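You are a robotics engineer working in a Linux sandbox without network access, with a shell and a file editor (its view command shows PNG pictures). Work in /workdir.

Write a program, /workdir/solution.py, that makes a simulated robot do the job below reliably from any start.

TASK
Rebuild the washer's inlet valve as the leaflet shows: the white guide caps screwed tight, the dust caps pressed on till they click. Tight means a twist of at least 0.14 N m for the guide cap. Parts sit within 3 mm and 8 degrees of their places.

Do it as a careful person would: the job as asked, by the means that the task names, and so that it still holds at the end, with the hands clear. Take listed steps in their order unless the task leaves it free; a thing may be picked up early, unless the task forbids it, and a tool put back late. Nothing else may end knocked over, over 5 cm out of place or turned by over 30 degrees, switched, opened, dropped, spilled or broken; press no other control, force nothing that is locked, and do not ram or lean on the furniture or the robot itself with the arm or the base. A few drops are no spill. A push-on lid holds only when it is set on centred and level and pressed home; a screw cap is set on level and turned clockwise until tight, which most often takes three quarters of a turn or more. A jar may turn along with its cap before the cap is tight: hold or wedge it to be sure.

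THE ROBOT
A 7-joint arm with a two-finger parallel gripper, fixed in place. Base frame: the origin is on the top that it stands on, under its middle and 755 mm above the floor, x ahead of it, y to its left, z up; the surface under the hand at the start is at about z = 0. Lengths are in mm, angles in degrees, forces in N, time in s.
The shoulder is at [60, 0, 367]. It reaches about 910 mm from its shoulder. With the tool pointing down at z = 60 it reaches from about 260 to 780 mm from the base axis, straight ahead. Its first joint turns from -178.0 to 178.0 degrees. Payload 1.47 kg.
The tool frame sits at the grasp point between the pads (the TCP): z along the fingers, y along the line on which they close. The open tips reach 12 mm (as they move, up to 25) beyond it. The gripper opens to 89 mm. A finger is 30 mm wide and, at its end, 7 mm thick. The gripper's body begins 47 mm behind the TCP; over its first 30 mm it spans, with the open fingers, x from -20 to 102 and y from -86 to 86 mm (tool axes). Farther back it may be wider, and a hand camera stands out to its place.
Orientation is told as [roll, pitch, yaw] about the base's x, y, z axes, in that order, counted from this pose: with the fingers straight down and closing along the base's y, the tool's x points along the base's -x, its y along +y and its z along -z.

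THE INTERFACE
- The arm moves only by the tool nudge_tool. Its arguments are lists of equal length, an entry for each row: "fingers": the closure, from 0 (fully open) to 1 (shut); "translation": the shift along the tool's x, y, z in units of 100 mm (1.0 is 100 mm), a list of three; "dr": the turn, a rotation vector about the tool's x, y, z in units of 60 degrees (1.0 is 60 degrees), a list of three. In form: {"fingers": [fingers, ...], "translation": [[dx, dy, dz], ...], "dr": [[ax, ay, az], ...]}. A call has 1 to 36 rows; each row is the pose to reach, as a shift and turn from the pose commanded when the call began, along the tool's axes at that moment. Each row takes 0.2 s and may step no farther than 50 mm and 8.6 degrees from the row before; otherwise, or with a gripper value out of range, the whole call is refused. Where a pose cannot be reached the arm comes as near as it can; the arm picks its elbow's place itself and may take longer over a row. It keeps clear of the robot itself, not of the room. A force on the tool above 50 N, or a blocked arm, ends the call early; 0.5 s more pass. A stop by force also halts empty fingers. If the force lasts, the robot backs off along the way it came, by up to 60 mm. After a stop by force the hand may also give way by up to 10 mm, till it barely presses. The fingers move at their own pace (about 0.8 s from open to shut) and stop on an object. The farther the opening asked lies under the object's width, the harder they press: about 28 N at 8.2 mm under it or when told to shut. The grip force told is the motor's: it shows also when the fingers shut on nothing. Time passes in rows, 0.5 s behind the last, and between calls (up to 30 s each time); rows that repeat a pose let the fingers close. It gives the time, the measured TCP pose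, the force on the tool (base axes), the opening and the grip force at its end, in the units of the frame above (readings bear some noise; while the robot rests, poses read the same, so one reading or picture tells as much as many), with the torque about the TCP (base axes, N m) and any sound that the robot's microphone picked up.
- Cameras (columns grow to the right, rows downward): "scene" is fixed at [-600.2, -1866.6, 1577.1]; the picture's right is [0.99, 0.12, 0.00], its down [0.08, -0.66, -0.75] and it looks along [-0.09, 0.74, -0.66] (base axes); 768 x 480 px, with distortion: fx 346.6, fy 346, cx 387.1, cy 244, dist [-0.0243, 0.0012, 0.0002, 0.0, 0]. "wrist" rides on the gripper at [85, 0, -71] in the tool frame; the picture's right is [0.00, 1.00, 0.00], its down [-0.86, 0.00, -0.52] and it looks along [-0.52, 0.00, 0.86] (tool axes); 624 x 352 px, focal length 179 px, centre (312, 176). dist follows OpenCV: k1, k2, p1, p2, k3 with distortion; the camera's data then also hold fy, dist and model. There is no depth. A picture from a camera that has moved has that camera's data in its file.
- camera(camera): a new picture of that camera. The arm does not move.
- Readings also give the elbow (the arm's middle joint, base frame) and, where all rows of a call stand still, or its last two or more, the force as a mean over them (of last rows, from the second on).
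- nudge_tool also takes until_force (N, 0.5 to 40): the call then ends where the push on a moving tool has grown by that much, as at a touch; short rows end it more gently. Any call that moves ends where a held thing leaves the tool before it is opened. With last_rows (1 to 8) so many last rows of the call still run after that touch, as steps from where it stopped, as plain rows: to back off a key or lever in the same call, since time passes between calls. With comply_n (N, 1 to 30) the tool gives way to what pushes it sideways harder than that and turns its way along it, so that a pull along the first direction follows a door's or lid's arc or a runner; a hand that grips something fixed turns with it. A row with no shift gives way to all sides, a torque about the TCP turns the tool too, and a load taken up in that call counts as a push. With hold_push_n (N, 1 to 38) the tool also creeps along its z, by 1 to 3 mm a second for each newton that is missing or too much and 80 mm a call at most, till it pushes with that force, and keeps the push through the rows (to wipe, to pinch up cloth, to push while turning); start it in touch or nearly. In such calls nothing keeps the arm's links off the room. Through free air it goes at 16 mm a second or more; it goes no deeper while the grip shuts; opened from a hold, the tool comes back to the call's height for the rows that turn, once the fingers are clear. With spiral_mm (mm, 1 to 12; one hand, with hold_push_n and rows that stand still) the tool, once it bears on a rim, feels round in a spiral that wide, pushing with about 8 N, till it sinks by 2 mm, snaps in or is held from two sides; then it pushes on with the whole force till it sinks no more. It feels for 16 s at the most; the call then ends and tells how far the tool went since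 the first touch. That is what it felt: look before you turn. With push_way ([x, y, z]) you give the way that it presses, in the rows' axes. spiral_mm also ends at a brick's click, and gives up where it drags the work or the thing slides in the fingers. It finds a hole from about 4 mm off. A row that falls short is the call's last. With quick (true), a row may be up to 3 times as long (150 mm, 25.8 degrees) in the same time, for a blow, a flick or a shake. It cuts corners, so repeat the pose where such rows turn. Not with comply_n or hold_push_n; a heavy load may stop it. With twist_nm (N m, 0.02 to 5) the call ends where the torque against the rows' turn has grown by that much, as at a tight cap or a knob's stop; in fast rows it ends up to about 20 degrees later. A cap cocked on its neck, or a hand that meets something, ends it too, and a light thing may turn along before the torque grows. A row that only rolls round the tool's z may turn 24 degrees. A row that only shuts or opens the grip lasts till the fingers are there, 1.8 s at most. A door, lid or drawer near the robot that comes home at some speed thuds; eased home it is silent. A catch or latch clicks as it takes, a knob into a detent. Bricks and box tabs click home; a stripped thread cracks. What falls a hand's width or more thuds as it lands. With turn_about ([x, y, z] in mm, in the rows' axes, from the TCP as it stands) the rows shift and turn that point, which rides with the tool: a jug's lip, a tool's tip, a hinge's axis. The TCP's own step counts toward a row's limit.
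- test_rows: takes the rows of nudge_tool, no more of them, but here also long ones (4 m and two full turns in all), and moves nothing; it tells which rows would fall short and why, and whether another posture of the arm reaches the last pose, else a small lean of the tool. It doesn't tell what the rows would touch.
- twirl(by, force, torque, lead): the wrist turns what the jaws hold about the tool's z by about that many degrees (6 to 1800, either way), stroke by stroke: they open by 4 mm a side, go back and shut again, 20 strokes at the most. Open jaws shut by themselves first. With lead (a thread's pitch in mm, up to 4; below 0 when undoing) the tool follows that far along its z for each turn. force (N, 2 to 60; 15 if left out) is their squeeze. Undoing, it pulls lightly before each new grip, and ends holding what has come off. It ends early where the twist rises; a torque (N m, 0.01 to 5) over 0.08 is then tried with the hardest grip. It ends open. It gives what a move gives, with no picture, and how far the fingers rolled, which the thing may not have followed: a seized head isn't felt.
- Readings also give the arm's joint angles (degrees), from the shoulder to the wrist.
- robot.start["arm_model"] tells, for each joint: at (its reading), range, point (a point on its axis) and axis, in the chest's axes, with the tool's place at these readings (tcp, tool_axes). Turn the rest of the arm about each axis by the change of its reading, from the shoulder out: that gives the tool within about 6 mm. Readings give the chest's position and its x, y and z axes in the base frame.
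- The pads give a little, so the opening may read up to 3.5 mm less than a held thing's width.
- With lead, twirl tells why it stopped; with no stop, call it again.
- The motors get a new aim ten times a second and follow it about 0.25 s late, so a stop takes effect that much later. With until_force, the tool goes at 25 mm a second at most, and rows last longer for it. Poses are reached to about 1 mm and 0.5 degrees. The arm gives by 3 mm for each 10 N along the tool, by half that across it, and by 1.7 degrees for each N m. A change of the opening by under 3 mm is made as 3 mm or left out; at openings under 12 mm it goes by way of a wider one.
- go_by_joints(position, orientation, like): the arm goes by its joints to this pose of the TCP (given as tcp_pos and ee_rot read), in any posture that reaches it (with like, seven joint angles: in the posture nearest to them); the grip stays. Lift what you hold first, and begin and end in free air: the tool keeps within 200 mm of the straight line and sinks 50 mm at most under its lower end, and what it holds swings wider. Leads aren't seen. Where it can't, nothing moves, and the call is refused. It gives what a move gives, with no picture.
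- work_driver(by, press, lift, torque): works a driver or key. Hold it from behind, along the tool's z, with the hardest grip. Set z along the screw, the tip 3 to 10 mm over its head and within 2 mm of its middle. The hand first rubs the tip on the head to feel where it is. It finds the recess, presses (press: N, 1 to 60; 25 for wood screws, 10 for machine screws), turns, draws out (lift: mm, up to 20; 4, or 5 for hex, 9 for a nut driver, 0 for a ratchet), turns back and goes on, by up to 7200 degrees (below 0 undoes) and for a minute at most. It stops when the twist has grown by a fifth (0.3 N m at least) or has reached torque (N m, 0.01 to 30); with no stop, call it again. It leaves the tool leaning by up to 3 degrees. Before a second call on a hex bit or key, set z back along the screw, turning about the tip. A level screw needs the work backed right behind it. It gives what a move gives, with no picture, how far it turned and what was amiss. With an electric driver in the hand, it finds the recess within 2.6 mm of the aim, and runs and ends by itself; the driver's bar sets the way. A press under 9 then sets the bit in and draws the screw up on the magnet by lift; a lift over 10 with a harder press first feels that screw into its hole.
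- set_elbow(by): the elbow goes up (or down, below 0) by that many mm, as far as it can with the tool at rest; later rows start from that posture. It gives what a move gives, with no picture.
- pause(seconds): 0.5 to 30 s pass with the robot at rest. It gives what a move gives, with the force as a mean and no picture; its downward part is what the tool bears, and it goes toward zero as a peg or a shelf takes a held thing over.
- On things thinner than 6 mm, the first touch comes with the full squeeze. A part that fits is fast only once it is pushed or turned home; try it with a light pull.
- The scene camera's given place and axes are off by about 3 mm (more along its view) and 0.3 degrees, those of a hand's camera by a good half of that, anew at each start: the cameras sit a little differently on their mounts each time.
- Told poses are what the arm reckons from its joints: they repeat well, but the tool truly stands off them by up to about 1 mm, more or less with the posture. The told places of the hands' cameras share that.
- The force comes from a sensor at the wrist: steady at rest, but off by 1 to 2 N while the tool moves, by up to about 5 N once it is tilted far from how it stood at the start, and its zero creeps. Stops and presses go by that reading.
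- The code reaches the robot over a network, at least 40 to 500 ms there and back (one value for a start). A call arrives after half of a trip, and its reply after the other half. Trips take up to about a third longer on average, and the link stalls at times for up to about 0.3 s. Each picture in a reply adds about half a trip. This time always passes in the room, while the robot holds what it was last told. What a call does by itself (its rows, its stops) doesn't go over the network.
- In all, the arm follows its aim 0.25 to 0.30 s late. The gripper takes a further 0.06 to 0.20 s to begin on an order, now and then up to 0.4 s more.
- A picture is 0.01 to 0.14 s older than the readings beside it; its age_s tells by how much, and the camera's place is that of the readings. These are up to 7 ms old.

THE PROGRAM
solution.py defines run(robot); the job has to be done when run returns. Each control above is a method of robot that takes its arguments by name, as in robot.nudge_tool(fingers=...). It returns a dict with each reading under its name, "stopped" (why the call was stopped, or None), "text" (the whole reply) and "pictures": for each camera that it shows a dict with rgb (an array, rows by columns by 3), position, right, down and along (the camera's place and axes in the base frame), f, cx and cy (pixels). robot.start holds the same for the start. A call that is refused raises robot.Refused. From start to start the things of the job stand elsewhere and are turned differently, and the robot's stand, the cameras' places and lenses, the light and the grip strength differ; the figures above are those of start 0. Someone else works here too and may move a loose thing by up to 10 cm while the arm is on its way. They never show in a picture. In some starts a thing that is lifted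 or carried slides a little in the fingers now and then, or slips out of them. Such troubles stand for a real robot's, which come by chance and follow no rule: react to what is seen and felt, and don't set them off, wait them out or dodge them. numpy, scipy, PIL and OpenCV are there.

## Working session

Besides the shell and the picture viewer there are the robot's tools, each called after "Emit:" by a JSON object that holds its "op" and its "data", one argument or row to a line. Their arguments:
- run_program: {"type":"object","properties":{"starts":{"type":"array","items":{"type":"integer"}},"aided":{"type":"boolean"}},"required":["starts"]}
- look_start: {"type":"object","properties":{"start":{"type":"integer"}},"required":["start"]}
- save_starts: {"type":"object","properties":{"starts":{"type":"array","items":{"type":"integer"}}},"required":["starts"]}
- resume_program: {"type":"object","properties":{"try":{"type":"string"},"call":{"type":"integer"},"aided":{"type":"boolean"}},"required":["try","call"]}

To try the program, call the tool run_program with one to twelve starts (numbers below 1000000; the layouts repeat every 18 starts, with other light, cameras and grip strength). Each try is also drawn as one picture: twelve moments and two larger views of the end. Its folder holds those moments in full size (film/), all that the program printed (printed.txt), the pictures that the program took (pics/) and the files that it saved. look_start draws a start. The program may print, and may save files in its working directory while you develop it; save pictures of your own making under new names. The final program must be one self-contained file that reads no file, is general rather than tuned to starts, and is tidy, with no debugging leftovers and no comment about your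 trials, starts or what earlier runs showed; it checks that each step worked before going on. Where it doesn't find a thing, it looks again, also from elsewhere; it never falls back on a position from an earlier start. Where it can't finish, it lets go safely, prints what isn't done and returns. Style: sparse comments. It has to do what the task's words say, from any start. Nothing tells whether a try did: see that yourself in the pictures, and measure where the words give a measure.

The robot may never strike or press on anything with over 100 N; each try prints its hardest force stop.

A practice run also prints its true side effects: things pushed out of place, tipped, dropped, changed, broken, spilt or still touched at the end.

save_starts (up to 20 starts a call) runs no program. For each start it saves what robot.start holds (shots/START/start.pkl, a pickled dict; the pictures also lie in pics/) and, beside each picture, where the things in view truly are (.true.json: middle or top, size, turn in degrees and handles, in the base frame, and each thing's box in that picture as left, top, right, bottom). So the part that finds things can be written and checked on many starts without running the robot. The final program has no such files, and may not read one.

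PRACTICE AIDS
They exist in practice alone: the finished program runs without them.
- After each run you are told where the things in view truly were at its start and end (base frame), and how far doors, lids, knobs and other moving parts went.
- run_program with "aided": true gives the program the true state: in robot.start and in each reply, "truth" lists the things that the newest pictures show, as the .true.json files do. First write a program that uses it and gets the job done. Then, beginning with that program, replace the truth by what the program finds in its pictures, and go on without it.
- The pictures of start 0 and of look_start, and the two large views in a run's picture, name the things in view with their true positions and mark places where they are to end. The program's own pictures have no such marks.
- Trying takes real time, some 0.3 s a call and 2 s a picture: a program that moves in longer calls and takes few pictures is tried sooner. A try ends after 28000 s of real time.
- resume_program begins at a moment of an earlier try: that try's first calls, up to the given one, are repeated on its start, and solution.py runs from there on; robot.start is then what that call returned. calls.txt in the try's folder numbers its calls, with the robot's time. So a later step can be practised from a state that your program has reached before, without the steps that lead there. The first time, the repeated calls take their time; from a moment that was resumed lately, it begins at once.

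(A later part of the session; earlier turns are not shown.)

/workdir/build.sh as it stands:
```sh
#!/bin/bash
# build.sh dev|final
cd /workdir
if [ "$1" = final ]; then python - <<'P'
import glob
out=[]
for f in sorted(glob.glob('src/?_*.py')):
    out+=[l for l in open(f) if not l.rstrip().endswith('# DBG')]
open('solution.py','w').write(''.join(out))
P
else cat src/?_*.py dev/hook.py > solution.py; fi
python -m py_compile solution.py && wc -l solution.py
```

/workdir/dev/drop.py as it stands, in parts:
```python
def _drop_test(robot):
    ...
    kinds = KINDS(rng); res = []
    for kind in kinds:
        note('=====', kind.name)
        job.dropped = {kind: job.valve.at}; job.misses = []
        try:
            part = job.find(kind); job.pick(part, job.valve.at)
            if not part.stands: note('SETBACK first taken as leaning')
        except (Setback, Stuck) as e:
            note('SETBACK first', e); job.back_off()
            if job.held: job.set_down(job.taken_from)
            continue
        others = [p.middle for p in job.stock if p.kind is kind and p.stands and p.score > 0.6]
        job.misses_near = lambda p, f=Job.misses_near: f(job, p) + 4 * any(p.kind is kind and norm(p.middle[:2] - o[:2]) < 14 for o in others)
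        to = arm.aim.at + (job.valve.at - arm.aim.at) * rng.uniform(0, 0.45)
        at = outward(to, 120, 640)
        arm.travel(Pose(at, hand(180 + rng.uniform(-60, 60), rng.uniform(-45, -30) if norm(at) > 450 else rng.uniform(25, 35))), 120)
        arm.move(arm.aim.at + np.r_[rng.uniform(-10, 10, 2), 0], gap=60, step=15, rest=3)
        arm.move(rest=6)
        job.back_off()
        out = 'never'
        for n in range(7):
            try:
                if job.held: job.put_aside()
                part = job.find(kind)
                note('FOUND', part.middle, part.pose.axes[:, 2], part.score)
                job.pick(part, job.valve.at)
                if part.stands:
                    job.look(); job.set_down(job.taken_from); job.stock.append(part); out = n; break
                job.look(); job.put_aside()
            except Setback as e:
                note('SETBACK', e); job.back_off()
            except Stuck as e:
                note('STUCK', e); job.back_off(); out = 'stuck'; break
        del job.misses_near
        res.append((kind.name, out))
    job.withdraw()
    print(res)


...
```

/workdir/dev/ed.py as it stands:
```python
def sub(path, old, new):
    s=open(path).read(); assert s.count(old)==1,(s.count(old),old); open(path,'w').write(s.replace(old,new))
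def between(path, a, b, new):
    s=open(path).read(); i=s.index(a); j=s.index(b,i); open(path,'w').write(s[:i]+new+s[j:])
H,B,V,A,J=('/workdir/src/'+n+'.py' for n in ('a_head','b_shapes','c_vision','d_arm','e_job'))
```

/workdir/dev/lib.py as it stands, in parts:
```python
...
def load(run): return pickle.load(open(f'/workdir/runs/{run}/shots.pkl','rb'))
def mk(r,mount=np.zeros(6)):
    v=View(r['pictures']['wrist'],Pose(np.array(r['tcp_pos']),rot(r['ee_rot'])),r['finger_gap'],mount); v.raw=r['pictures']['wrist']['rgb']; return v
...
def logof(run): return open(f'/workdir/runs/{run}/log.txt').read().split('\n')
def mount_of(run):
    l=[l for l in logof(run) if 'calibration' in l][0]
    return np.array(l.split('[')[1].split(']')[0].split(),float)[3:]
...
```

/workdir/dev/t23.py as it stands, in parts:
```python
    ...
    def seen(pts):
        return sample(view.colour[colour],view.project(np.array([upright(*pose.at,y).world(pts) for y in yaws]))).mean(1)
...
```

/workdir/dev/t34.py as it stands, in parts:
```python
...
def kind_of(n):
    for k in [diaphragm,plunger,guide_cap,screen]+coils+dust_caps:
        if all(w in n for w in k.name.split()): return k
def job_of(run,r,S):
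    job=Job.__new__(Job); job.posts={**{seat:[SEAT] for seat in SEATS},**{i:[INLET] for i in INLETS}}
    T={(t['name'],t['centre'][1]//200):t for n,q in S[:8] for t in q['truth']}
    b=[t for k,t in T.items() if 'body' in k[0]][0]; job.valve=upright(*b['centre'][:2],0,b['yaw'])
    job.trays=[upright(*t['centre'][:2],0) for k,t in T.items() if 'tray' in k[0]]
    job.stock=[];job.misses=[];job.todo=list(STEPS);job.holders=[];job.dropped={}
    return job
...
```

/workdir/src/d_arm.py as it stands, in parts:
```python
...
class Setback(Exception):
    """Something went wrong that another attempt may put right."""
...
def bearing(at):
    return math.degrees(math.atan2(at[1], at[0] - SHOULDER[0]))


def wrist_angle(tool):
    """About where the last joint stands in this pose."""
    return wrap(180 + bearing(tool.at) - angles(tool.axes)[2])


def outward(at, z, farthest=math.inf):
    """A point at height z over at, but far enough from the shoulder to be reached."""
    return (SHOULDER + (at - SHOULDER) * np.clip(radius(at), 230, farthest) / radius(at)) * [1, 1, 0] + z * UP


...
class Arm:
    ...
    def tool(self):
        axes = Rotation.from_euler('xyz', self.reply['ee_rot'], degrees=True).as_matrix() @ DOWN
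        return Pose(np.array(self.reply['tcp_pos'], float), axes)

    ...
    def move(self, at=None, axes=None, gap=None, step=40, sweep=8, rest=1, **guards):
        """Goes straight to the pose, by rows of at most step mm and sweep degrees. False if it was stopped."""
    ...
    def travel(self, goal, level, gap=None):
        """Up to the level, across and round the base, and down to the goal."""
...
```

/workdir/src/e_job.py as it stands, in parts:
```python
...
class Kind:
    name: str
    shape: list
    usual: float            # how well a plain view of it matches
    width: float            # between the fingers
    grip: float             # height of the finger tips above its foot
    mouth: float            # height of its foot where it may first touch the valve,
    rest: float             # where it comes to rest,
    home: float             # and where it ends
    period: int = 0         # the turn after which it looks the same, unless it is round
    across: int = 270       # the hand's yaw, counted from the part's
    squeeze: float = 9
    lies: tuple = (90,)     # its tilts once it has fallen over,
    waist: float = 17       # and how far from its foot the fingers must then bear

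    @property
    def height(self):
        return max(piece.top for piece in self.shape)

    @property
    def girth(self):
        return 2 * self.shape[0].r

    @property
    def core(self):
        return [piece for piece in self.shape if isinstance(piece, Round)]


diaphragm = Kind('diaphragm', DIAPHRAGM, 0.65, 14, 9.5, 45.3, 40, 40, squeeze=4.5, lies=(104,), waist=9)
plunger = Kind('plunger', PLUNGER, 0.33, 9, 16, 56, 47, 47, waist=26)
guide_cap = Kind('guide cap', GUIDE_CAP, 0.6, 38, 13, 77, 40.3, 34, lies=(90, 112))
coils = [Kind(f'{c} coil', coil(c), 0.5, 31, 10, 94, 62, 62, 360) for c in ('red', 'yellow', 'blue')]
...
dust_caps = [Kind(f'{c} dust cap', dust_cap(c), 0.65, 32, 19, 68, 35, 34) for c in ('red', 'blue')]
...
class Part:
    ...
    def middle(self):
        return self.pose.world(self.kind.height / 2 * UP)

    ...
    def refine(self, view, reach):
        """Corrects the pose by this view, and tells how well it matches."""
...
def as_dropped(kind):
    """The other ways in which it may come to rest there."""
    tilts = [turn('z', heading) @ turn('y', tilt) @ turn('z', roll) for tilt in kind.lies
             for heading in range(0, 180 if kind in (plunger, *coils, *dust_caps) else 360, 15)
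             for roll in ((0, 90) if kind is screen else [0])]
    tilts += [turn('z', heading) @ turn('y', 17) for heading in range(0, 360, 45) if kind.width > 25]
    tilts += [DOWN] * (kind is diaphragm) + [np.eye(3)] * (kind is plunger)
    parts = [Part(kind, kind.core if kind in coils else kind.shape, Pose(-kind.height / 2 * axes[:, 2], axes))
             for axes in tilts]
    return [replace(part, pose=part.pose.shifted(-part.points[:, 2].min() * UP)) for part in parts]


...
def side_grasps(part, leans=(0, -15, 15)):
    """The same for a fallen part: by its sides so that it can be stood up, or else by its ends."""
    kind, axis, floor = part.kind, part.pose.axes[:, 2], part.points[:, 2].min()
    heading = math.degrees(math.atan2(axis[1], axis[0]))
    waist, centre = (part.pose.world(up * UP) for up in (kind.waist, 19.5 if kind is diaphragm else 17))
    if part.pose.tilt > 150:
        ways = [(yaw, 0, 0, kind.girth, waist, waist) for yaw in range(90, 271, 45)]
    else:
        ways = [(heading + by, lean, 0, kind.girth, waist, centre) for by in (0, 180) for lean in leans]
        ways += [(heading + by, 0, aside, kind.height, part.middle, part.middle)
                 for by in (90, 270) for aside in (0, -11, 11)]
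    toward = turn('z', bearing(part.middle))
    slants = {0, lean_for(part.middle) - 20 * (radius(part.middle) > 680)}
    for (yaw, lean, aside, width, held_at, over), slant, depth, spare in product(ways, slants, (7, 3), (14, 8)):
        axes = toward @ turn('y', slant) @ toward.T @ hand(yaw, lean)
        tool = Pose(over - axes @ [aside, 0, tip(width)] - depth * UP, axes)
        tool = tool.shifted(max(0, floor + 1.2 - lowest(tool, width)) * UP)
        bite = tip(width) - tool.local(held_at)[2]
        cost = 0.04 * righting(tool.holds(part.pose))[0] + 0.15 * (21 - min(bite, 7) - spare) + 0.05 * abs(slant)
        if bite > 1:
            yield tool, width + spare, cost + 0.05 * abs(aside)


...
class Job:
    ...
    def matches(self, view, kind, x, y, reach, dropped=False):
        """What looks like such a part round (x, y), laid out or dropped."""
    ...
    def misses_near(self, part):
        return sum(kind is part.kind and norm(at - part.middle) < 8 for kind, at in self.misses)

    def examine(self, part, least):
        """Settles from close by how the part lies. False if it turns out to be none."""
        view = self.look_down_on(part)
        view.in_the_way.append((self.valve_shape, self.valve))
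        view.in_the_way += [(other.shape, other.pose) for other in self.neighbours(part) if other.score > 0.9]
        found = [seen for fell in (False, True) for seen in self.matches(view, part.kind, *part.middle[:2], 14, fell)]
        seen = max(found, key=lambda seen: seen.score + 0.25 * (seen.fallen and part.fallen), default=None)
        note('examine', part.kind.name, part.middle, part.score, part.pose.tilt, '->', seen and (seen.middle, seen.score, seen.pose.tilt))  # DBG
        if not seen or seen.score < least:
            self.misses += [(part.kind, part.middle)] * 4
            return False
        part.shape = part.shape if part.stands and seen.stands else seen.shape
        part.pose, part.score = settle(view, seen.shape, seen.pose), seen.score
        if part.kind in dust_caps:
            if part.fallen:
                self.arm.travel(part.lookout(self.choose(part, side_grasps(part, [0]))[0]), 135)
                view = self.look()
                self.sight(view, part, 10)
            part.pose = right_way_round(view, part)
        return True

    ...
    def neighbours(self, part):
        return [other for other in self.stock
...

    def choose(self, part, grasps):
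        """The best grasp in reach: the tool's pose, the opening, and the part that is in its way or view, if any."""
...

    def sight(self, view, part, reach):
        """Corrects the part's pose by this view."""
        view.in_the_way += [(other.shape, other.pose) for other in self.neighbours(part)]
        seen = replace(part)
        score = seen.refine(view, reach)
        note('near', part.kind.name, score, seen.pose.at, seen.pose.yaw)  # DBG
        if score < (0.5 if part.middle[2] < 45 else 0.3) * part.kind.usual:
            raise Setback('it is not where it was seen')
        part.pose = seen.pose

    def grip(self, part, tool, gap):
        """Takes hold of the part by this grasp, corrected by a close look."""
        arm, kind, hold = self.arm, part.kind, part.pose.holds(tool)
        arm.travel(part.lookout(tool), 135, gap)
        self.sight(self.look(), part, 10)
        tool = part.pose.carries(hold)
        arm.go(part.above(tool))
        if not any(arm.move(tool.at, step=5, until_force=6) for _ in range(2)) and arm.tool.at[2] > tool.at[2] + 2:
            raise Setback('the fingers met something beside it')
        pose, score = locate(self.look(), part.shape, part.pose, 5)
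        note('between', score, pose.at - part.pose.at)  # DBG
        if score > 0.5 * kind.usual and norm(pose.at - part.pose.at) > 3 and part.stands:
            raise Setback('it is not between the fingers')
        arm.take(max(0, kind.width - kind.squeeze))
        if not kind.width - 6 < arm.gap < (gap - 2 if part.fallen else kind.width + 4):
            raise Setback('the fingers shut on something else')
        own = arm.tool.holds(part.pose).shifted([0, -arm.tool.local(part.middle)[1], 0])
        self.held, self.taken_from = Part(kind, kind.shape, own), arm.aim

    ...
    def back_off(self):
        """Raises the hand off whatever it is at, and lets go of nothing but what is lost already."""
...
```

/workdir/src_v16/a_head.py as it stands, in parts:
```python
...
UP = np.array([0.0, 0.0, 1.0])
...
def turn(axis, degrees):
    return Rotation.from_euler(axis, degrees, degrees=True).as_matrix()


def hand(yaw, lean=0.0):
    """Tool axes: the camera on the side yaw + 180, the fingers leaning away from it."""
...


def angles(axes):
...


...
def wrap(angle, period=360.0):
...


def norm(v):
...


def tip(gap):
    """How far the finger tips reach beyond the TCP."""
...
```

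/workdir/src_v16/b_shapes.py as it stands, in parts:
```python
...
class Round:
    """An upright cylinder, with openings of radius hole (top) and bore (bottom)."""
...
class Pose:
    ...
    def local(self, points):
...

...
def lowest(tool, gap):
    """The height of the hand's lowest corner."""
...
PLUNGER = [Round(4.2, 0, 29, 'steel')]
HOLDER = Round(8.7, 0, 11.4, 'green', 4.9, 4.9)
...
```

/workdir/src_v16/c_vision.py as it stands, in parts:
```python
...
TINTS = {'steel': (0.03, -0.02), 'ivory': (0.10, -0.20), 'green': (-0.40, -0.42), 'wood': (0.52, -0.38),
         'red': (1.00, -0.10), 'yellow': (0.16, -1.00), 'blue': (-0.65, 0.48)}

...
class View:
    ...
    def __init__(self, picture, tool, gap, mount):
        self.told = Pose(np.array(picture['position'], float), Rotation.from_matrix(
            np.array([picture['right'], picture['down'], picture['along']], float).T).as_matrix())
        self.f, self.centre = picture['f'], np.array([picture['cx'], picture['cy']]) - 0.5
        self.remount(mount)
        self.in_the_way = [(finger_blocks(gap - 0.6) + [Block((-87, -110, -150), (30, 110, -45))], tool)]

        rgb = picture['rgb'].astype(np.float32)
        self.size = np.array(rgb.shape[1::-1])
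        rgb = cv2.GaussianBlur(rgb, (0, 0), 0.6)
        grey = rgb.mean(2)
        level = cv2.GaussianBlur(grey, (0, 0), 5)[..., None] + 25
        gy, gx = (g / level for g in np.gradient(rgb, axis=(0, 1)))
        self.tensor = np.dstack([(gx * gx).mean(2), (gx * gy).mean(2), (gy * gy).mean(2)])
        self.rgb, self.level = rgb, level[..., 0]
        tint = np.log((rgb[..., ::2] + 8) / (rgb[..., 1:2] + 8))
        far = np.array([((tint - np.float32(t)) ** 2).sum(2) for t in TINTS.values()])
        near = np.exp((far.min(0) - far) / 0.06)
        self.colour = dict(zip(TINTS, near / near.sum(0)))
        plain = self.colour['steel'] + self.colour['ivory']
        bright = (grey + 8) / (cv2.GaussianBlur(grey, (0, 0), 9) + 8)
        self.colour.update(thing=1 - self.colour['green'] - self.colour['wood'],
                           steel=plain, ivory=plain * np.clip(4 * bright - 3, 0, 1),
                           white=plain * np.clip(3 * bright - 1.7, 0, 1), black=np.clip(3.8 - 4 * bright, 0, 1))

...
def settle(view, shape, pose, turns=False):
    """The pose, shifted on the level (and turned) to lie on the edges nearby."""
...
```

View /workdir/v/a.png

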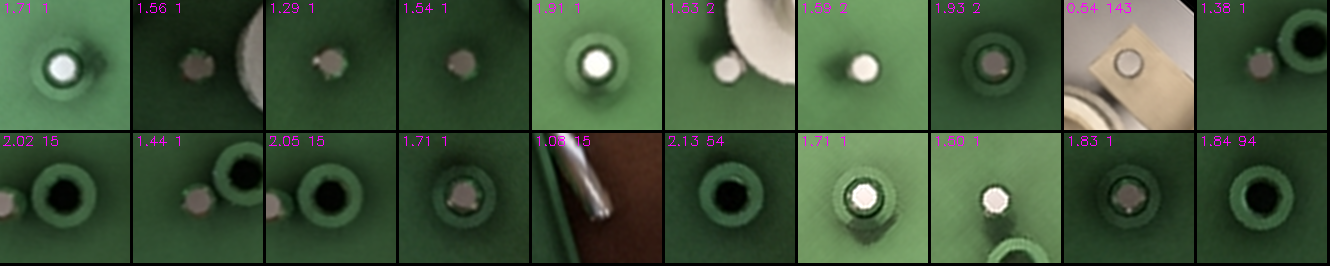

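```bash
cd /workdir && grep -h "reaches" runs/017_start40/log.txt | awk '{n=substr($1,2)+0; if (n>420&&n<440) print}' | cut -c1-330;  grep -h "reaches" runs/017_start42/log.txt | awk '{n=substr($1,2)+0; if (n>140&&n<180) print}' | cut -c1-330; grep -h "reaches" runs/017_*/log.txt | grep -v "every row" | sed -E 's/.*\] (would|the)/\1/; s/[0-9]+\.[0-9]+/N/g' | sort | uniq -c | sort -rn | cut -c1-260; python - <<'E'
import pickle
s=pickle.load(open('/workdir/shots/'+sorted(__import__('os').listdir('/workdir/shots'))[0]+'/start.pkl','rb'))
print([ (j['range']) for j in s['arm_model']['joints']] if 'joints' in s['arm_model'] else s['arm_model'])
E
grep -h "SETBACK" runs/01[0-4]_*/log.txt -B3 | grep -A1 "near plunger" | cut -c1-120 | head -30
```

```text
#424 reaches [366.61 -388.88 33.33] [0.00 0.00 -6.73] would fall short: row 3 (row 3: joint 7 at its end (1 is at the shoulder); short by 99.0 mm and 3.0 degrees; another posture of the arm reaches the last pose)
#434 reaches [366.70 -388.88 33.33] [0.00 0.00 -6.66] would fall short: row 3 (row 3: joint 7 at its end (1 is at the shoulder); short by 99.0 mm and 3.0 degrees; another posture of the arm reaches the last pose)
#143 reaches [403.06 -114.94 25.87] [0.00 0.00 -6.12] every row is in reach
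#153 reaches [392.31 -113.74 25.87] [0.00 0.00 -6.14] every row is in reach
#163 reaches [403.82 -114.98 25.87] [0.00 0.00 -9.80] every row is in reach
#176 reaches [393.04 -115.03 25.87] [0.00 0.00 0.07] every row is in reach
     18 would fall short: row 2, 3 (row 2: joint 7 at its end (1 is at the shoulder); short by N mm and N degrees; another posture of the arm reaches the last pose)
      9 would fall short: row 3 (row 3: joint 7 at its end (1 is at the shoulder); short by N mm and N degrees; another posture of the arm reaches the last pose)
      8 would fall short: row 2, 3 (row 2: the arm is stretched; short by N mm and N degrees; no clear posture reaches the last pose from here)
      1 would fall short: row 3 (row 3: the arm would meet the robot's body; short by N mm and N degrees; no clear posture reaches the last pose from here; it does with the tool turned by [-N, N, N] degrees about the base axes)
      1 would fall short: row 3 (row 3: the arm would meet the robot's body; short by N mm and N degrees; no clear posture reaches the last pose from here; it does with the tool turned by [-N, N, -N] degrees about the base axes)
      1 would fall short: row 2, 3 (row 2: the arm is stretched; short by N mm and N degrees; no clear posture reaches the last pose from here; it does with the tool turned by [-N, -N, -N] degrees about the base axes)
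{'at': [-103.66, -54.1, 71.93, 129.51, 51.53, 79.65, 124.45], 'range': [[-175.0, 175.0], [-116.0, 118.0], [-175.0, 175.0], [-3.0, 181.0], [-175.0, 175.0], [-95.0, 178.0], [-175.0, 175.0]], 'point': [[60.0, 0.0, 0.0], [60.0, 0.0, 0.0], [116.0, 230.6, 171.8], [162.3, 209.6, 185.0], [408.3, -40.7, 171.1], [408.3, -40.7, 171.1], [451.4, -103.3, 74.1]], 'axis': [[0.0, 0.0, 1.0], [0.9717, -0.2361, 0.0], [0.1913, 0.7872, 0.5863], [0.433, 0.4684, -0.7702], [0.5579, -0.8103, -0.1792], [0.8237, 0.5671, 0.0002], [0.0004, -0.0003, -1.0]], 'slides': [False, False, False, False, False, False, False], 'tcp': [451.5, -103.3, -75.7], 'tool_axes': [[-1.0, -0.0017, -0.0004], [-0.0017, 1.0, -0.0003], [0.0004, -0.0003, -1.0]]}
#120 near plunger 0.28 [241.08 29.96 5.00] -90.00
#123    pic t181 [245.50 30.40 45.10] gap 23.10 J [14 9 1 174 21 6 -6] [steel plunger [240.00 30.00 20.00] -90.00 0 5.00
--
#122 near plunger 0.10 [239.31 160.28 5.00] -90.00
#122 SETBACK it is not where it was seen
--
#214 near plunger 0.08 [242.12 160.69 5.00] -90.00
#214 SETBACK it is not where it was seen
--
#251 near plunger 0.11 [240.26 95.18 5.00] -90.00
#251 SETBACK it is not where it was seen
--
#288 near plunger 0.15 [239.22 160.46 5.00] -90.00
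#288 SETBACK it is not where it was seen
--
#353 near plunger 0.10 [240.11 95.16 5.00] -90.00
#353 SETBACK it is not where it was seen
--
#417 near plunger 0.14 [240.11 95.77 5.00] -90.00
#417 SETBACK it is not where it was seen
```

```bash
cd /workdir && cat > dev/t38.py <<'E'
# survey scores of laid-out parts, for variants
exec(open('/workdir/dev/t34.py').read().split("if __name__")[0])
import os
runs=[r for r in sorted(os.listdir('/workdir/runs')) if r[:3] in ('012','013','014','017') and os.path.exists(f'/workdir/runs/{r}/shots.pkl')]
def ev(kinds,label):
    T={k.name:[] for k in kinds}; Jk={k.name:[] for k in kinds}
    for run in runs:
        S=load(run); m=mount_of(run); seen=set()
        for n,r in S:
            if abs(r['tcp_pos'][2]-150)>3 or r['finger_gap']<80 or not r.get('truth'): continue
            job=job_of(run,r,S)
            for tr in job.trays:
                if norm(tr.at[:2]+[20,0]-r['tcp_pos'][:2])>8: continue
                for k in kinds:
                    tru=[t for t in r['truth'] if kind_of(t['name']) and kind_of(t['name']).name==k.name and t['tilt']<3 and abs(np.array(t['centre'][:2])-tr.at[:2]).max()<110]
                    key=(k.name,len(tru),tr.at[1])
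                    if key in seen or (not tru and (tr.at[1]>-300)!=(k.name=='plunger')): continue
                    seen.add(key)
                    v=mk(r,m); v.in_the_way.append((job.valve_shape,job.valve))
                    F=job.matches(v,k,*tr.at[:2],120)
                    for t in tru: T[k.name].append(max([p.score for p in F if norm(p.middle[:2]-t['centre'][:2])<6],default=0))
                    Jk[k.name].append(max([p.score for p in F if not any(kind_of(t['name']) and norm(p.middle[:2]-t['centre'][:2])<14 for t in r['truth'])],default=0))
    for k in T: print(label,k,len(T[k]),'true',np.sort(T[k])[:8],np.median(T[k]).round(2),'junk',np.sort(Jk[k])[::-1][:8])
if __name__=='__main__':
    if sys.argv[1]=='p':
        ev([plunger],'now')
        plunger.shape[0]=Round(4.2,0,29,'steel',face='white'); ev([plunger],'white')
    else:
        ev([dust_caps[1],coils[2]],'now'); TINTS['blue']=(-0.45,0.42); ev([dust_caps[1],coils[2]],'new')
E
python dev/t38.py p & python dev/t38.py b; wait
```

```text
now plunger 59 true [0.69 0.7  0.74 0.75 0.75 0.75 0.76 0.76] 0.9 junk [0.51 0.   0.   0.   0.   0.   0.   0.  ]
white plunger 59 true [0.   0.   0.   0.   0.   0.51 0.52 0.52] 0.6 junk [0.52 0.51 0.   0.   0.   0.   0.   0.  ]
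now blue dust cap 26 true [0.9  1.02 1.03 1.03 1.04 1.05 1.05 1.05] 1.07 junk [0 0 0 0 0 0 0 0]
now blue coil 26 true [1.1  1.15 1.15 1.19 1.21 1.22 1.22 1.23] 1.26 junk [0 0 0 0 0 0 0 0]
new blue dust cap 26 true [1.03 1.04 1.06 1.06 1.06 1.08 1.08 1.08] 1.09 junk [0 0 0 0 0 0 0 0]
new blue coil 26 true [1.27 1.27 1.27 1.29 1.29 1.29 1.3  1.32] 1.33 junk [0 0 0 0 0 0 0 0]
```

```bash
cd /workdir && cat > /tmp/p.py <<'E'
exec(open('/workdir/dev/ed.py').read())
sub(V,"'blue': (-0.65, 0.48)","'blue': (-0.45, 0.42)")
sub(V,"""                           steel=plain, ivory=plain""","""                           steel=plain * np.clip(5 * bright - 1.5, 0, 1), ivory=plain""")
E
python /tmp/p.py; cat > /tmp/t.py <<'E'
exec(open('/workdir/dev/t38.py').read().split("if __name__=='__main__':\n    if sys.argv[1]=='p'")[0])
if sys.argv[1]=='a': ev([plunger,screen],'new')
else:
    ev([coils[0]],'new')
    for run in ('017_start37','017_start38','017_start39','017_start40','017_start41','017_start42'):
        SS=load(run); S=dict(SS); m=mount_of(run)
        for l in logof(run):
            if 'examine plunger' in l and l.endswith(' 0.00]'):
                n=int(l.split()[0][1:]); at=np.array(l.split('-> [[')[1].split(']')[0].split(),float); v=mk(S[n],m)
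                d=min(norm(np.array(t['centre'])-at) for t in S[n]['truth'] if 'plunger' in t['name'])
                F=job_of(run,S[n],SS).matches(v,plunger,*at[:2],4)
                print(l.split()[-2],round(d),[round(float(p.score),2) for p in F[:1]],end=' | ')
E
python /tmp/t.py a & python /tmp/t.py b; wait
```

```text
new red coil 26 true [0.89 0.97 0.97 1.   1.05 1.05 1.06 1.1 ] 1.14 junk [0 0 0 0 0 0 0 0]
1.71 1 [1.69] | 1.56 1 [1.46] | 1.29 1 [1.25] | 1.54 1 [1.54] | 1.91 1 [1.91] | 1.53 2 [1.18] | 1.59 2 [1.47] | 1.93 2 [1.92] | 0.54 143 [] | 1.38 1 [1.34] | 2.02 15 [0.87] | 1.44 1 [1.31] | 2.05 15 [0.88] | 1.71 1 [1.75] | 1.08 15 [] | 2.13 54 [0.87] | 1.71 1 [1.72] | 1.50 1 [1.21] | 1.83 1 [1.83] | 1.84 94 [0.91] | new plunger 59 true [0.69 0.69 0.74 0.75 0.75 0.75 0.76 0.76] 0.9 junk [0.5 0.  0.  0.  0.  0.  0.  0. ]
new screen 69 true [0.66 0.67 0.68 0.7  0.71 0.71 0.72 0.73] 0.8 junk [0 0 0 0 0 0 0 0]
```

```bash
cd /workdir && cat > /tmp/p.py <<'E'
exec(open('/workdir/dev/ed.py').read())
between(J,"    def sight(self, view, part, reach):","    def grip(","""    def sight(self, view, part, reach):
        \"\"\"Corrects the part's pose by this view.\"\"\"
        view.in_the_way += [(other.shape, other.pose) for other in self.neighbours(part)]
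        for shape in [part.shape] + [PLUNGER] * (HOLDER in part.shape):
            seen = replace(part, shape=shape)
            score = seen.refine(view, reach)
            note('near', part.kind.name, score, seen.pose.at, seen.pose.yaw)  # DBG
            if score > (0.5 if part.middle[2] < 45 else 0.3) * part.kind.usual:
                part.shape, part.pose = shape, seen.pose
                return
        raise Setback('it is not where it was seen')

""")
sub(J,"""        part.shape = part.shape if part.stands and seen.stands else seen.shape
        part.pose, part.score = settle(view, seen.shape, seen.pose), seen.score
""","""        part.shape, part.pose, part.score = seen.shape, settle(view, seen.shape, seen.pose), seen.score
""")
sub(J,"for roll in ((0, 90) if kind is screen else [0])]","for roll in (range(0, 180, 45 if tilt == 90 else 90) if kind is screen else [0])]")
sub(J,"""    waist: float = 17       # and how far from its foot the fingers must then bear
""","""    waist: float = 17       # how far from its foot the fingers must then bear,
    pads: float = 17        # and where their middle goes
""")
sub(J,"squeeze=4.5, lies=(104,), waist=9)","squeeze=4.5, lies=(104,), waist=9, pads=19.5)")
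sub(J,"47, 47, waist=26)","47, 47, waist=23, pads=14.5)")
sub(J,"for up in (kind.waist, 19.5 if kind is diaphragm else 17))","for up in (kind.waist, kind.pads))")
sub(J,"""        ways += [(heading + by, 0, aside, kind.height, part.middle, part.middle)
                 for by in (90, 270) for aside in (0, -11, 11)]""","""        ways += [(heading + by, 2 * lean, aside, kind.height, part.middle, part.middle)
                 for by in (90, 270) for lean in leans for aside in (0, -8, 8, -13, 13)]""")
sub(J,"floor + 1.2 - lowest(tool, width)","floor + 0.7 - lowest(tool, width)")
sub(J,"yield tool, width + spare, cost + 0.05 * abs(aside)","yield tool, width + spare, cost + 0.05 * abs(aside) + 0.01 * abs(lean)")
s=open('/workdir/dev/drop.py').read()
s=s.replace("""        job.misses_near = lambda p, f=Job.misses_near: f(job, p) + 4 * any(p.kind is kind and norm(p.middle[:2] - o[:2]) < 14 for o in others)
""","""        job.misses_near = lambda p, f=Job.misses_near: f(job, p) + 4 * any(p.kind is kind and norm(p.middle[:2] - o[:2]) < 14 for o in others)
        job.neighbours = lambda part: [o for o in job.stock if 17 < norm(o.middle - part.middle) < 170 and o.score > 0.55 and Job.misses_near(job, o) < 2]
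""")
s=s.replace("""        arm.travel(Pose(at, hand(180 + rng.uniform(-60, 60), rng.uniform(-45, -30) if norm(at) > 450 else rng.uniform(25, 35))), 120)
""","""        if kind.width < 20:
            at = outward(to, 125, 600); yaw = 90 + bearing(at) if rng.random() < 0.5 else 270 + bearing(at)
            arm.travel(Pose(at + 20 * UP, hand(yaw)), 145)
            arm.move(axes=hand(yaw, -60))
        else:
            arm.travel(Pose(at, hand(180 + rng.uniform(-60, 60), rng.uniform(-45, -30) if norm(at) > 450 else rng.uniform(25, 35))), 120)
""")
s=s.replace("        job.back_off()\n        out = 'never'","        arm.move(axes=hand(angles(arm.aim.axes)[2] if kind.width > 20 else yaw))\n        job.back_off()\n        out = 'never'")
s=s.replace("range(7)","range(9)").replace("        del job.misses_near\n","        del job.misses_near, job.neighbours\n        if out != n: job.stock += [Part(kind, kind.core, part.pose)]\n")
open('/workdir/dev/drop.py','w').write(s)
E
python /tmp/p.py; cat > /tmp/t.py <<'E'
exec(open('/workdir/dev/t34.py').read().split("if __name__")[0])
class FA:
    def reaches(s,g): return abs(wrist_angle(g))<130
def note(*a): print(*a)
for run,k,at,head in (('017_start40',plunger,(231,-72,4.2),15),('017_start40',coils[0],(377.5,-390.2,15.6),83),('017_start42',plunger,(404,-115,4.2),84),('014_start35',diaphragm,None,0)):
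    if at is None: continue
    S=load(run); job=job_of(run,None,S); job.arm=FA()
    ax=turn('z',head)@turn('y',90); p=Part(k,k.core,Pose(np.array(at)-ax[:,2]*k.height/2,ax))
    t0=time.time()
    try: job.choose(p,side_grasps(p))
    except Setback as e: print(e)
    print(time.time()-t0)
E
python /tmp/t.py
```

```text
it is out of reach
0.7129299640655518
grasp -0.43971143170299953 [  0.  30. 173.] 41.9 [ 1.5  13.95 22.13] None
0.48563385009765625
grasp 0.27524047358083603 [  0.  30. 174.] 43 [-11.75  14.5   22.51] None
0.3980112075805664
```

```bash
cd /workdir && cat > /tmp/p.py <<'E'
exec(open('/workdir/dev/ed.py').read())
sub(J,"for by in (90, 270) for lean in leans for aside in (0, -8, 8, -13, 13)]","for by in (90, 270, 78, 102, 258, 282) for lean in leans for aside in (0, -8, 8, -13, 13)]")
sub(J,"""        bite = tip(width) - tool.local(held_at)[2]
""","""        across, _, along = tool.local(held_at)
        bite = tip(width) - along
""")
sub(J,"        if bite > 1:\n","        if bite > 1 and abs(across) < 14:\n")
sub(J,"cost + 0.05 * abs(aside) + 0.01 * abs(lean)","cost + 0.05 * (abs(aside) + abs(wrap(yaw - heading, 90))) + 0.01 * abs(lean)")
E
python /tmp/p.py; python /tmp/t.py; sed -n '/^def side_grasps/,/^def righting/p' src/e_job.py
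```

```text
grasp 0.4020796976963874 [  0.   0. -87.] 43 [  9.99 -14.18  21.17] None
2.045048236846924
grasp -0.6739602918508751 [0. 0. 5.] 41.9 [ -5.1  -13.65  17.73] None
1.3399767875671387
grasp 0.27524047358083603 [  0.  30. 174.] 43 [-11.75  14.5   22.51] None
1.1062126159667969
def side_grasps(part, leans=(0, -15, 15)):
    """The same for a fallen part: by its sides so that it can be stood up, or else by its ends."""
    kind, axis, floor = part.kind, part.pose.axes[:, 2], part.points[:, 2].min()
    heading = math.degrees(math.atan2(axis[1], axis[0]))
    waist, centre = (part.pose.world(up * UP) for up in (kind.waist, kind.pads))
    if part.pose.tilt > 150:
        ways = [(yaw, 0, 0, kind.girth, waist, waist) for yaw in range(90, 271, 45)]
    else:
        ways = [(heading + by, lean, 0, kind.girth, waist, centre) for by in (0, 180) for lean in leans]
        ways += [(heading + by, 2 * lean, aside, kind.height, part.middle, part.middle)
                 for by in (90, 270, 78, 102, 258, 282) for lean in leans for aside in (0, -8, 8, -13, 13)]
    toward = turn('z', bearing(part.middle))
    slants = {0, lean_for(part.middle) - 20 * (radius(part.middle) > 680)}
    for (yaw, lean, aside, width, held_at, over), slant, depth, spare in product(ways, slants, (7, 3), (14, 8)):
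        axes = toward @ turn('y', slant) @ toward.T @ hand(yaw, lean)
        tool = Pose(over - axes @ [aside, 0, tip(width)] - depth * UP, axes)
        tool = tool.shifted(max(0, floor + 0.7 - lowest(tool, width)) * UP)
        across, _, along = tool.local(held_at)
        bite = tip(width) - along
        cost = 0.04 * righting(tool.holds(part.pose))[0] + 0.15 * (21 - min(bite, 7) - spare) + 0.05 * abs(slant)
        if bite > 1 and abs(across) < 14:
            yield tool, width + spare, cost + 0.05 * (abs(aside) + abs(wrap(yaw - heading, 90))) + 0.01 * abs(lean)


def righting(own, most=75):
```

```bash
cd /workdir && ./build.sh dev; cat dev/drop.py >> solution.py; python -m py_compile solution.py
```

```text
1418 solution.py
```

Emit:
{"op": "run_program", "data": {
  "starts": [43,44,45,46,47,48],
  "aided": true
}}

```text
start 43: the program ran to its end; ended at 4996 s after 1547 calls; force stops 0; side effects: none; picture: runs/018_start43/film.png
truly, at the start (base frame, mm): inlet valve body middle [248.0, -297.0, 28.0], turned -94.0 degrees; steel plunger middle [240.0, 60.0, 20.0], turned -90.0 degrees; red solenoid coil middle [297.0, -595.0, 19.0], turned -90.0 degrees; steel plunger middle [240.0, -5.0, 20.0], turned -90.0 degrees; yellow solenoid coil middle [297.0, -660.0, 19.0], turned -90.0 degrees; valve diaphragm middle [180.0, -70.0, 13.0], turned -90.0 degrees; steel plunger middle [240.0, -70.0, 20.0], turned -90.0 degrees; blue solenoid coil middle [297.0, -530.0, 19.0], turned -90.0 degrees; inlet screen middle [235.0, -560.0, 16.0], turned -90.0 degrees; guide cap middle [300.0, 65.0, 35.0], turned -90.0 degrees; guide cap middle [300.0, -5.0, 35.0], turned -90.0 degrees; guide cap middle [300.0, -75.0, 35.0], turned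 -90.0 degrees; red dust cap middle [178.0, -630.0, 25.0], turned -90.0 degrees; blue dust cap middle [178.0, -560.0, 25.0], turned -90.0 degrees; green parts tray middle [240.0, -595.0, 6.0], turned -90.0 degrees
truly, at the end (base frame, mm): inlet valve body middle [248.0, -297.0, 28.0], turned -94.0 degrees; valve diaphragm middle [398.0, 122.0, 8.0], turned -135.0 degrees; steel plunger middle [240.0, 60.0, 20.0], turned -90.0 degrees; red solenoid coil middle [313.0, -584.0, 19.0], turned -144.0 degrees; valve diaphragm middle [180.0, -5.0, 13.0], turned -90.0 degrees; steel plunger middle [196.0, -205.0, 14.0], turned -48.0 degrees; yellow solenoid coil middle [297.0, -660.0, 19.0], turned -90.0 degrees; valve diaphragm middle [180.0, -70.0, 13.0], turned -90.0 degrees; steel plunger middle [240.0, -70.0, 20.0], turned -90.0 degrees; blue solenoid coil middle [297.0, -530.0, 19.0], turned -90.0 degrees; inlet screen middle [399.0, 90.0, 11.0], turned 57.0 degrees; inlet screen middle [235.0, -630.0, 16.0], turned -90.0 degrees; guide cap middle [300.0, 65.0, 35.0], turned -90.0 degrees; guide cap middle [300.0, -5.0, 35.0], turned -90.0 degrees; guide cap middle [431.0, -41.0, 30.0], turned 179.0 degrees; red dust cap middle [178.0, -630.0, 25.0], turned -90.0 degrees
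[('plunger', 'never'), ('blue dust cap', 'stuck'), ('diaphragm', 1), ('screen', 2), ('red coil', 0)]
t 4996.1 calls 1547 ['#147 SETBACK it is out of reach', '#360 SETBACK it is not where it was seen', '#394 ASIDE [397.01 34.84 0.00] [0.00 0.00 180.00] 0.10 -0.47', '#404 SETBACK a guide cap was in its way', '#464 SETBACK it is out of reach', '#535 SETBACK it is out of reach']

start 44: the program ran to its end; ended at 3109 s after 1330 calls; force stops 0; side effects: none; picture: runs/018_start44/film.png
truly, at the start (base frame, mm): inlet valve body middle [252.0, -271.0, 28.0], turned -86.0 degrees; steel plunger middle [240.0, 60.0, 20.0], turned -90.0 degrees; red solenoid coil middle [297.0, -595.0, 19.0], turned -90.0 degrees; steel plunger middle [240.0, -5.0, 20.0], turned -90.0 degrees; yellow solenoid coil middle [297.0, -660.0, 19.0], turned -90.0 degrees; valve diaphragm middle [180.0, -70.0, 13.0], turned -90.0 degrees; steel plunger middle [240.0, -70.0, 20.0], turned -90.0 degrees; blue solenoid coil middle [297.0, -530.0, 19.0], turned -90.0 degrees; inlet screen middle [235.0, -560.0, 16.0], turned -90.0 degrees; inlet screen middle [235.0, -630.0, 16.0], turned -90.0 degrees; guide cap middle [300.0, 65.0, 35.0], turned -90.0 degrees; guide cap middle [300.0, -5.0, 35.0], turned -90.0 degrees; guide cap middle [300.0, -75.0, 35.0], turned -90.0 degrees; red dust cap middle [178.0, -630.0, 25.0], turned -90.0 degrees; blue dust cap middle [178.0, -560.0, 25.0], turned -90.0 degrees; green parts tray middle [240.0, -595.0, 6.0], turned -90.0 degrees
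truly, at the end (base frame, mm): inlet valve body middle [252.0, -271.0, 28.0], turned -86.0 degrees; valve diaphragm middle [248.0, -28.0, 14.0], turned 70.0 degrees; steel plunger middle [240.0, 60.0, 20.0], turned -90.0 degrees; red solenoid coil middle [297.0, -595.0, 19.0], turned -90.0 degrees; valve diaphragm middle [180.0, -5.0, 13.0], turned -90.0 degrees; yellow solenoid coil middle [297.0, -660.0, 19.0], turned -90.0 degrees; valve diaphragm middle [180.0, -70.0, 13.0], turned -90.0 degrees; steel plunger middle [239.0, -70.0, 20.0], turned -91.0 degrees; blue solenoid coil middle [297.0, -530.0, 19.0], turned -90.0 degrees; inlet screen middle [235.0, -560.0, 16.0], turned -90.0 degrees; inlet screen middle [78.0, -567.0, 9.0], turned 110.0 degrees; guide cap middle [395.0, 78.0, 30.0], turned -30.0 degrees; guide cap middle [300.0, -5.0, 35.0], turned -90.0 degrees; guide cap middle [302.0, -75.0, 35.0], turned -90.0 degrees; red dust cap middle [178.0, -630.0, 25.0], turned -90.0 degrees; blue dust cap middle [393.0, 134.0, 20.0], turned 142.0 degrees
[('plunger', 'never'), ('blue dust cap', 1), ('diaphragm', 'stuck'), ('screen', 'never'), ('guide cap', 1)]
t 3109.3 calls 1330 ['#77 ASIDE [394.24 76.85 0.00] [-0.00 60.00 90.00] 79.65 12.44', '#104 SETBACK the fingers did not get hold of it', '#123 SETBACK the fingers did not get hold of it', '#142 SETBACK the fingers did not get hold of it', '#288 SETBACK the fingers did not get hold of it', '#386 SETBACK it is not where it was seen']

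start 45: the program ran to its end; ended at 7112 s after 2037 calls; force stops 0; side effects: none; picture: runs/018_start45/film.png
truly, at the start (base frame, mm): inlet valve body middle [289.0, -290.0, 28.0], turned -89.0 degrees; valve diaphragm middle [230.0, 60.0, 13.0], turned -90.0 degrees; steel plunger middle [290.0, 60.0, 20.0], turned -90.0 degrees; red solenoid coil middle [347.0, -595.0, 19.0], turned -90.0 degrees; valve diaphragm middle [230.0, -5.0, 13.0], turned -90.0 degrees; steel plunger middle [290.0, -5.0, 20.0], turned -90.0 degrees; yellow solenoid coil middle [347.0, -660.0, 19.0], turned -90.0 degrees; valve diaphragm middle [230.0, -70.0, 13.0], turned -90.0 degrees; steel plunger middle [290.0, -70.0, 20.0], turned -90.0 degrees; blue solenoid coil middle [347.0, -530.0, 19.0], turned -90.0 degrees; inlet screen middle [285.0, -560.0, 16.0], turned -90.0 degrees; inlet screen middle [285.0, -630.0, 16.0], turned -90.0 degrees; guide cap middle [350.0, 65.0, 35.0], turned -90.0 degrees; guide cap middle [350.0, -5.0, 35.0], turned -90.0 degrees; guide cap middle [350.0, -75.0, 35.0], turned -90.0 degrees; red dust cap middle [228.0, -630.0, 25.0], turned -90.0 degrees
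truly, at the end (base frame, mm): inlet valve body middle [289.0, -290.0, 28.0], turned -89.0 degrees; valve diaphragm middle [258.0, -101.0, 14.0], turned -74.0 degrees; steel plunger middle [290.0, 60.0, 20.0], turned -90.0 degrees; red solenoid coil middle [347.0, -595.0, 19.0], turned -90.0 degrees; valve diaphragm middle [230.0, -5.0, 13.0], turned -90.0 degrees; steel plunger middle [290.0, -5.0, 20.0], turned -90.0 degrees; yellow solenoid coil middle [347.0, -660.0, 19.0], turned -90.0 degrees; valve diaphragm middle [230.0, -70.0, 13.0], turned -90.0 degrees; steel plunger middle [444.0, 94.0, 5.0], turned -96.0 degrees; blue solenoid coil middle [378.0, -423.0, 17.0], turned 126.0 degrees; inlet screen middle [287.0, -562.0, 16.0], turned -91.0 degrees; inlet screen middle [242.0, -511.0, 14.0], turned -77.0 degrees; guide cap middle [446.0, -5.0, 30.0], turned -120.0 degrees; guide cap middle [350.0, -5.0, 35.0], turned -90.0 degrees; guide cap middle [350.0, -75.0, 35.0], turned -90.0 degrees; red dust cap middle [228.0, -630.0, 25.0], turned -90.0 degrees
[('plunger', 'never'), ('blue dust cap', 3), ('diaphragm', 'stuck'), ('screen', 'never'), ('blue coil', 'never')]
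t 7111.7 calls 2037 ['#98 SETBACK the fingers met something beside it', '#119 ASIDE [446.11 115.04 0.00] [0.00 62.00 90.00] 79.56 4.06', '#146 SETBACK the fingers did not get hold of it', '#165 SETBACK the fingers did not get hold of it', '#180 SETBACK it is not where it was seen', '#205 SETBACK it is not where it was seen']

start 46: the program ran to its end; ended at 5840 s after 2294 calls; force stops 0; side effects: none; picture: runs/018_start46/film.png
truly, at the start (base frame, mm): inlet valve body middle [232.0, -297.0, 28.0], turned -90.0 degrees; steel plunger middle [240.0, 60.0, 20.0], turned -90.0 degrees; red solenoid coil middle [297.0, -595.0, 19.0], turned -90.0 degrees; steel plunger middle [240.0, -5.0, 20.0], turned -90.0 degrees; yellow solenoid coil middle [297.0, -660.0, 19.0], turned -90.0 degrees; steel plunger middle [240.0, -70.0, 20.0], turned -90.0 degrees; blue solenoid coil middle [297.0, -530.0, 19.0], turned -90.0 degrees; inlet screen middle [235.0, -560.0, 16.0], turned -90.0 degrees; inlet screen middle [235.0, -630.0, 16.0], turned -90.0 degrees; guide cap middle [300.0, 65.0, 35.0], turned -90.0 degrees; guide cap middle [300.0, -5.0, 35.0], turned -90.0 degrees; guide cap middle [300.0, -75.0, 35.0], turned -90.0 degrees; red dust cap middle [178.0, -630.0, 25.0], turned -90.0 degrees; blue dust cap middle [178.0, -560.0, 25.0], turned -90.0 degrees; inlet valve leaflet middle [490.0, -300.0, 133.0], turned -90.0 degrees; green parts tray middle [240.0, -5.0, 8.0], turned -90.0 degrees
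truly, at the end (base frame, mm): inlet valve body middle [232.0, -297.0, 28.0], turned -90.0 degrees; valve diaphragm middle [264.0, 9.0, 14.0], turned 76.0 degrees; steel plunger middle [298.0, 106.0, 20.0], turned -101.0 degrees; red solenoid coil middle [429.0, 6.0, 17.0], turned 86.0 degrees; valve diaphragm middle [227.0, 51.0, 13.0], turned -99.0 degrees; yellow solenoid coil middle [392.0, 79.0, 23.0], turned -83.0 degrees; valve diaphragm middle [217.0, -12.0, 13.0], turned -99.0 degrees; steel plunger middle [276.0, -22.0, 20.0], turned -99.0 degrees; blue solenoid coil middle [297.0, -530.0, 19.0], turned -90.0 degrees; inlet screen middle [257.0, -547.0, 14.0], turned -120.0 degrees; inlet screen middle [209.0, -521.0, 14.0], turned -175.0 degrees; guide cap middle [474.0, 107.0, 19.0], turned -98.0 degrees; guide cap middle [346.0, 32.0, 35.0], turned -99.0 degrees; guide cap middle [334.0, -37.0, 35.0], turned -100.0 degrees; red dust cap middle [156.0, -669.0, 21.0], turned -118.0 degrees; blue dust cap middle [177.0, -558.0, 25.0], turned -91.0 degrees
[('plunger', 3), ('red dust cap', 'never'), ('diaphragm', 'never'), ('screen', 'never'), ('yellow coil', 7)]
t 5839.6 calls 2294 ['#67 SETBACK it is not where it was seen', '#92 ASIDE [396.90 117.34 0.00] [0.00 -35.00 -90.00] 40.00 2.70', '#120 SETBACK it is not where it was seen', '#642 SETBACK the fingers met something beside it', '#745 SETBACK the fingers met something beside it', '#840 SETBACK the fingers met something beside it']

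start 47: the program ran to its end; ended at 4759 s after 1355 calls; force stops 0; side effects: none; picture: runs/018_start47/film.png
truly, at the start (base frame, mm): inlet valve body middle [290.0, -282.0, 28.0], turned -92.0 degrees; valve diaphragm middle [230.0, 60.0, 13.0], turned -90.0 degrees; steel plunger middle [290.0, 60.0, 20.0], turned -90.0 degrees; red solenoid coil middle [347.0, -595.0, 19.0], turned -90.0 degrees; valve diaphragm middle [230.0, -5.0, 13.0], turned -90.0 degrees; steel plunger middle [290.0, -5.0, 20.0], turned -90.0 degrees; yellow solenoid coil middle [347.0, -660.0, 19.0], turned -90.0 degrees; valve diaphragm middle [230.0, -70.0, 13.0], turned -90.0 degrees; steel plunger middle [290.0, -70.0, 20.0], turned -90.0 degrees; blue solenoid coil middle [347.0, -530.0, 19.0], turned -90.0 degrees; inlet screen middle [285.0, -560.0, 16.0], turned -90.0 degrees; inlet screen middle [285.0, -630.0, 16.0], turned -90.0 degrees; guide cap middle [350.0, 65.0, 35.0], turned -90.0 degrees; guide cap middle [350.0, -5.0, 35.0], turned -90.0 degrees; guide cap middle [350.0, -75.0, 35.0], turned -90.0 degrees; red dust cap middle [228.0, -630.0, 25.0], turned -90.0 degrees
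truly, at the end (base frame, mm): inlet valve body middle [290.0, -282.0, 28.0], turned -92.0 degrees; valve diaphragm middle [282.0, -36.0, 13.0], turned -16.0 degrees; steel plunger middle [290.0, 60.0, 20.0], turned -90.0 degrees; red solenoid coil middle [347.0, -595.0, 19.0], turned -90.0 degrees; valve diaphragm middle [230.0, -5.0, 13.0], turned -90.0 degrees; steel plunger middle [289.0, -4.0, 20.0], turned -91.0 degrees; yellow solenoid coil middle [347.0, -660.0, 19.0], turned -90.0 degrees; valve diaphragm middle [230.0, -70.0, 13.0], turned -90.0 degrees; steel plunger middle [447.0, 118.0, 15.0], turned 76.0 degrees; blue solenoid coil middle [347.0, -530.0, 19.0], turned -90.0 degrees; inlet screen middle [346.0, -47.0, 16.0], turned -146.0 degrees; inlet screen middle [285.0, -630.0, 16.0], turned -90.0 degrees; guide cap middle [337.0, 67.0, 35.0], turned -149.0 degrees; guide cap middle [446.0, 37.0, 30.0], turned 0.0 degrees; guide cap middle [350.0, -75.0, 35.0], turned -90.0 degrees; red dust cap middle [234.0, -592.0, 21.0], turned -78.0 degrees
[('plunger', 4), ('red dust cap', 'never'), ('diaphragm', 0), ('screen', 'never'), ('guide cap', 0)]
t 4758.9 calls 1355 ['#74 ASIDE [446.45 37.91 0.00] [0.00 0.00 180.00] 0.28 -0.41', '#84 SETBACK a guide cap was in its way', '#109 ASIDE [446.45 117.91 0.00] [0.00 -35.00 -90.00] 55.20 3.99', '#167 ASIDE [446.45 117.91 0.00] [-0.00 75.00 135.00] 0.07 1.29', '#744 SETBACK it is not where it was seen', '#773 ASIDE [446.45 117.91 0.00] [0.00 0.00 180.00] 0.22 -0.43']

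start 48: the program ran to its end; ended at 7315 s after 1841 calls; force stops 0; side effects: none; picture: runs/018_start48/film.png
truly, at the start (base frame, mm): inlet valve body middle [294.0, -227.0, 28.0], turned -91.0 degrees; steel plunger middle [290.0, 110.0, 20.0], turned -90.0 degrees; red solenoid coil middle [347.0, -545.0, 19.0], turned -90.0 degrees; steel plunger middle [290.0, 45.0, 20.0], turned -90.0 degrees; yellow solenoid coil middle [347.0, -610.0, 19.0], turned -90.0 degrees; steel plunger middle [290.0, -20.0, 20.0], turned -90.0 degrees; blue solenoid coil middle [347.0, -480.0, 19.0], turned -90.0 degrees; inlet screen middle [285.0, -510.0, 16.0], turned -90.0 degrees; inlet screen middle [285.0, -580.0, 16.0], turned -90.0 degrees; guide cap middle [350.0, 115.0, 35.0], turned -90.0 degrees; guide cap middle [350.0, 45.0, 35.0], turned -90.0 degrees; guide cap middle [350.0, -25.0, 35.0], turned -90.0 degrees; red dust cap middle [228.0, -580.0, 25.0], turned -90.0 degrees; blue dust cap middle [228.0, -510.0, 25.0], turned -90.0 degrees; inlet valve leaflet middle [540.0, -250.0, 133.0], turned -90.0 degrees; green parts tray middle [290.0, 45.0, 8.0], turned -90.0 degrees
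truly, at the end (base frame, mm): inlet valve body middle [294.0, -227.0, 28.0], turned -91.0 degrees; valve diaphragm middle [226.0, 176.0, 8.0], turned -132.0 degrees; steel plunger middle [290.0, 110.0, 20.0], turned -90.0 degrees; red solenoid coil middle [347.0, -545.0, 19.0], turned -90.0 degrees; valve diaphragm middle [230.0, 45.0, 13.0], turned -90.0 degrees; steel plunger middle [290.0, 45.0, 20.0], turned -90.0 degrees; yellow solenoid coil middle [347.0, -610.0, 19.0], turned -90.0 degrees; valve diaphragm middle [230.0, -20.0, 13.0], turned -90.0 degrees; steel plunger middle [256.0, -47.0, 9.0], turned 23.0 degrees; blue solenoid coil middle [347.0, -480.0, 19.0], turned -90.0 degrees; inlet screen middle [285.0, -510.0, 16.0], turned -90.0 degrees; inlet screen middle [317.0, -542.0, 14.0], turned -56.0 degrees; guide cap middle [341.0, 120.0, 35.0], turned -97.0 degrees; guide cap middle [356.0, 69.0, 23.0], turned -158.0 degrees; guide cap middle [446.0, 88.0, 30.0], turned -90.0 degrees; red dust cap middle [444.0, 172.0, 20.0], turned 5.0 degrees
[('plunger', 'never'), ('red dust cap', 1), ('diaphragm', 0), ('screen', 'never'), ('guide cap', 'never')]
t 7314.9 calls 1841 ['#62 SETBACK it is out of reach', '#72 SETBACK it is out of reach', '#88 SETBACK it is out of reach', '#101 SETBACK it is out of reach', '#124 SETBACK the fingers did not get hold of it', '#138 SETBACK it is out of reach']
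```

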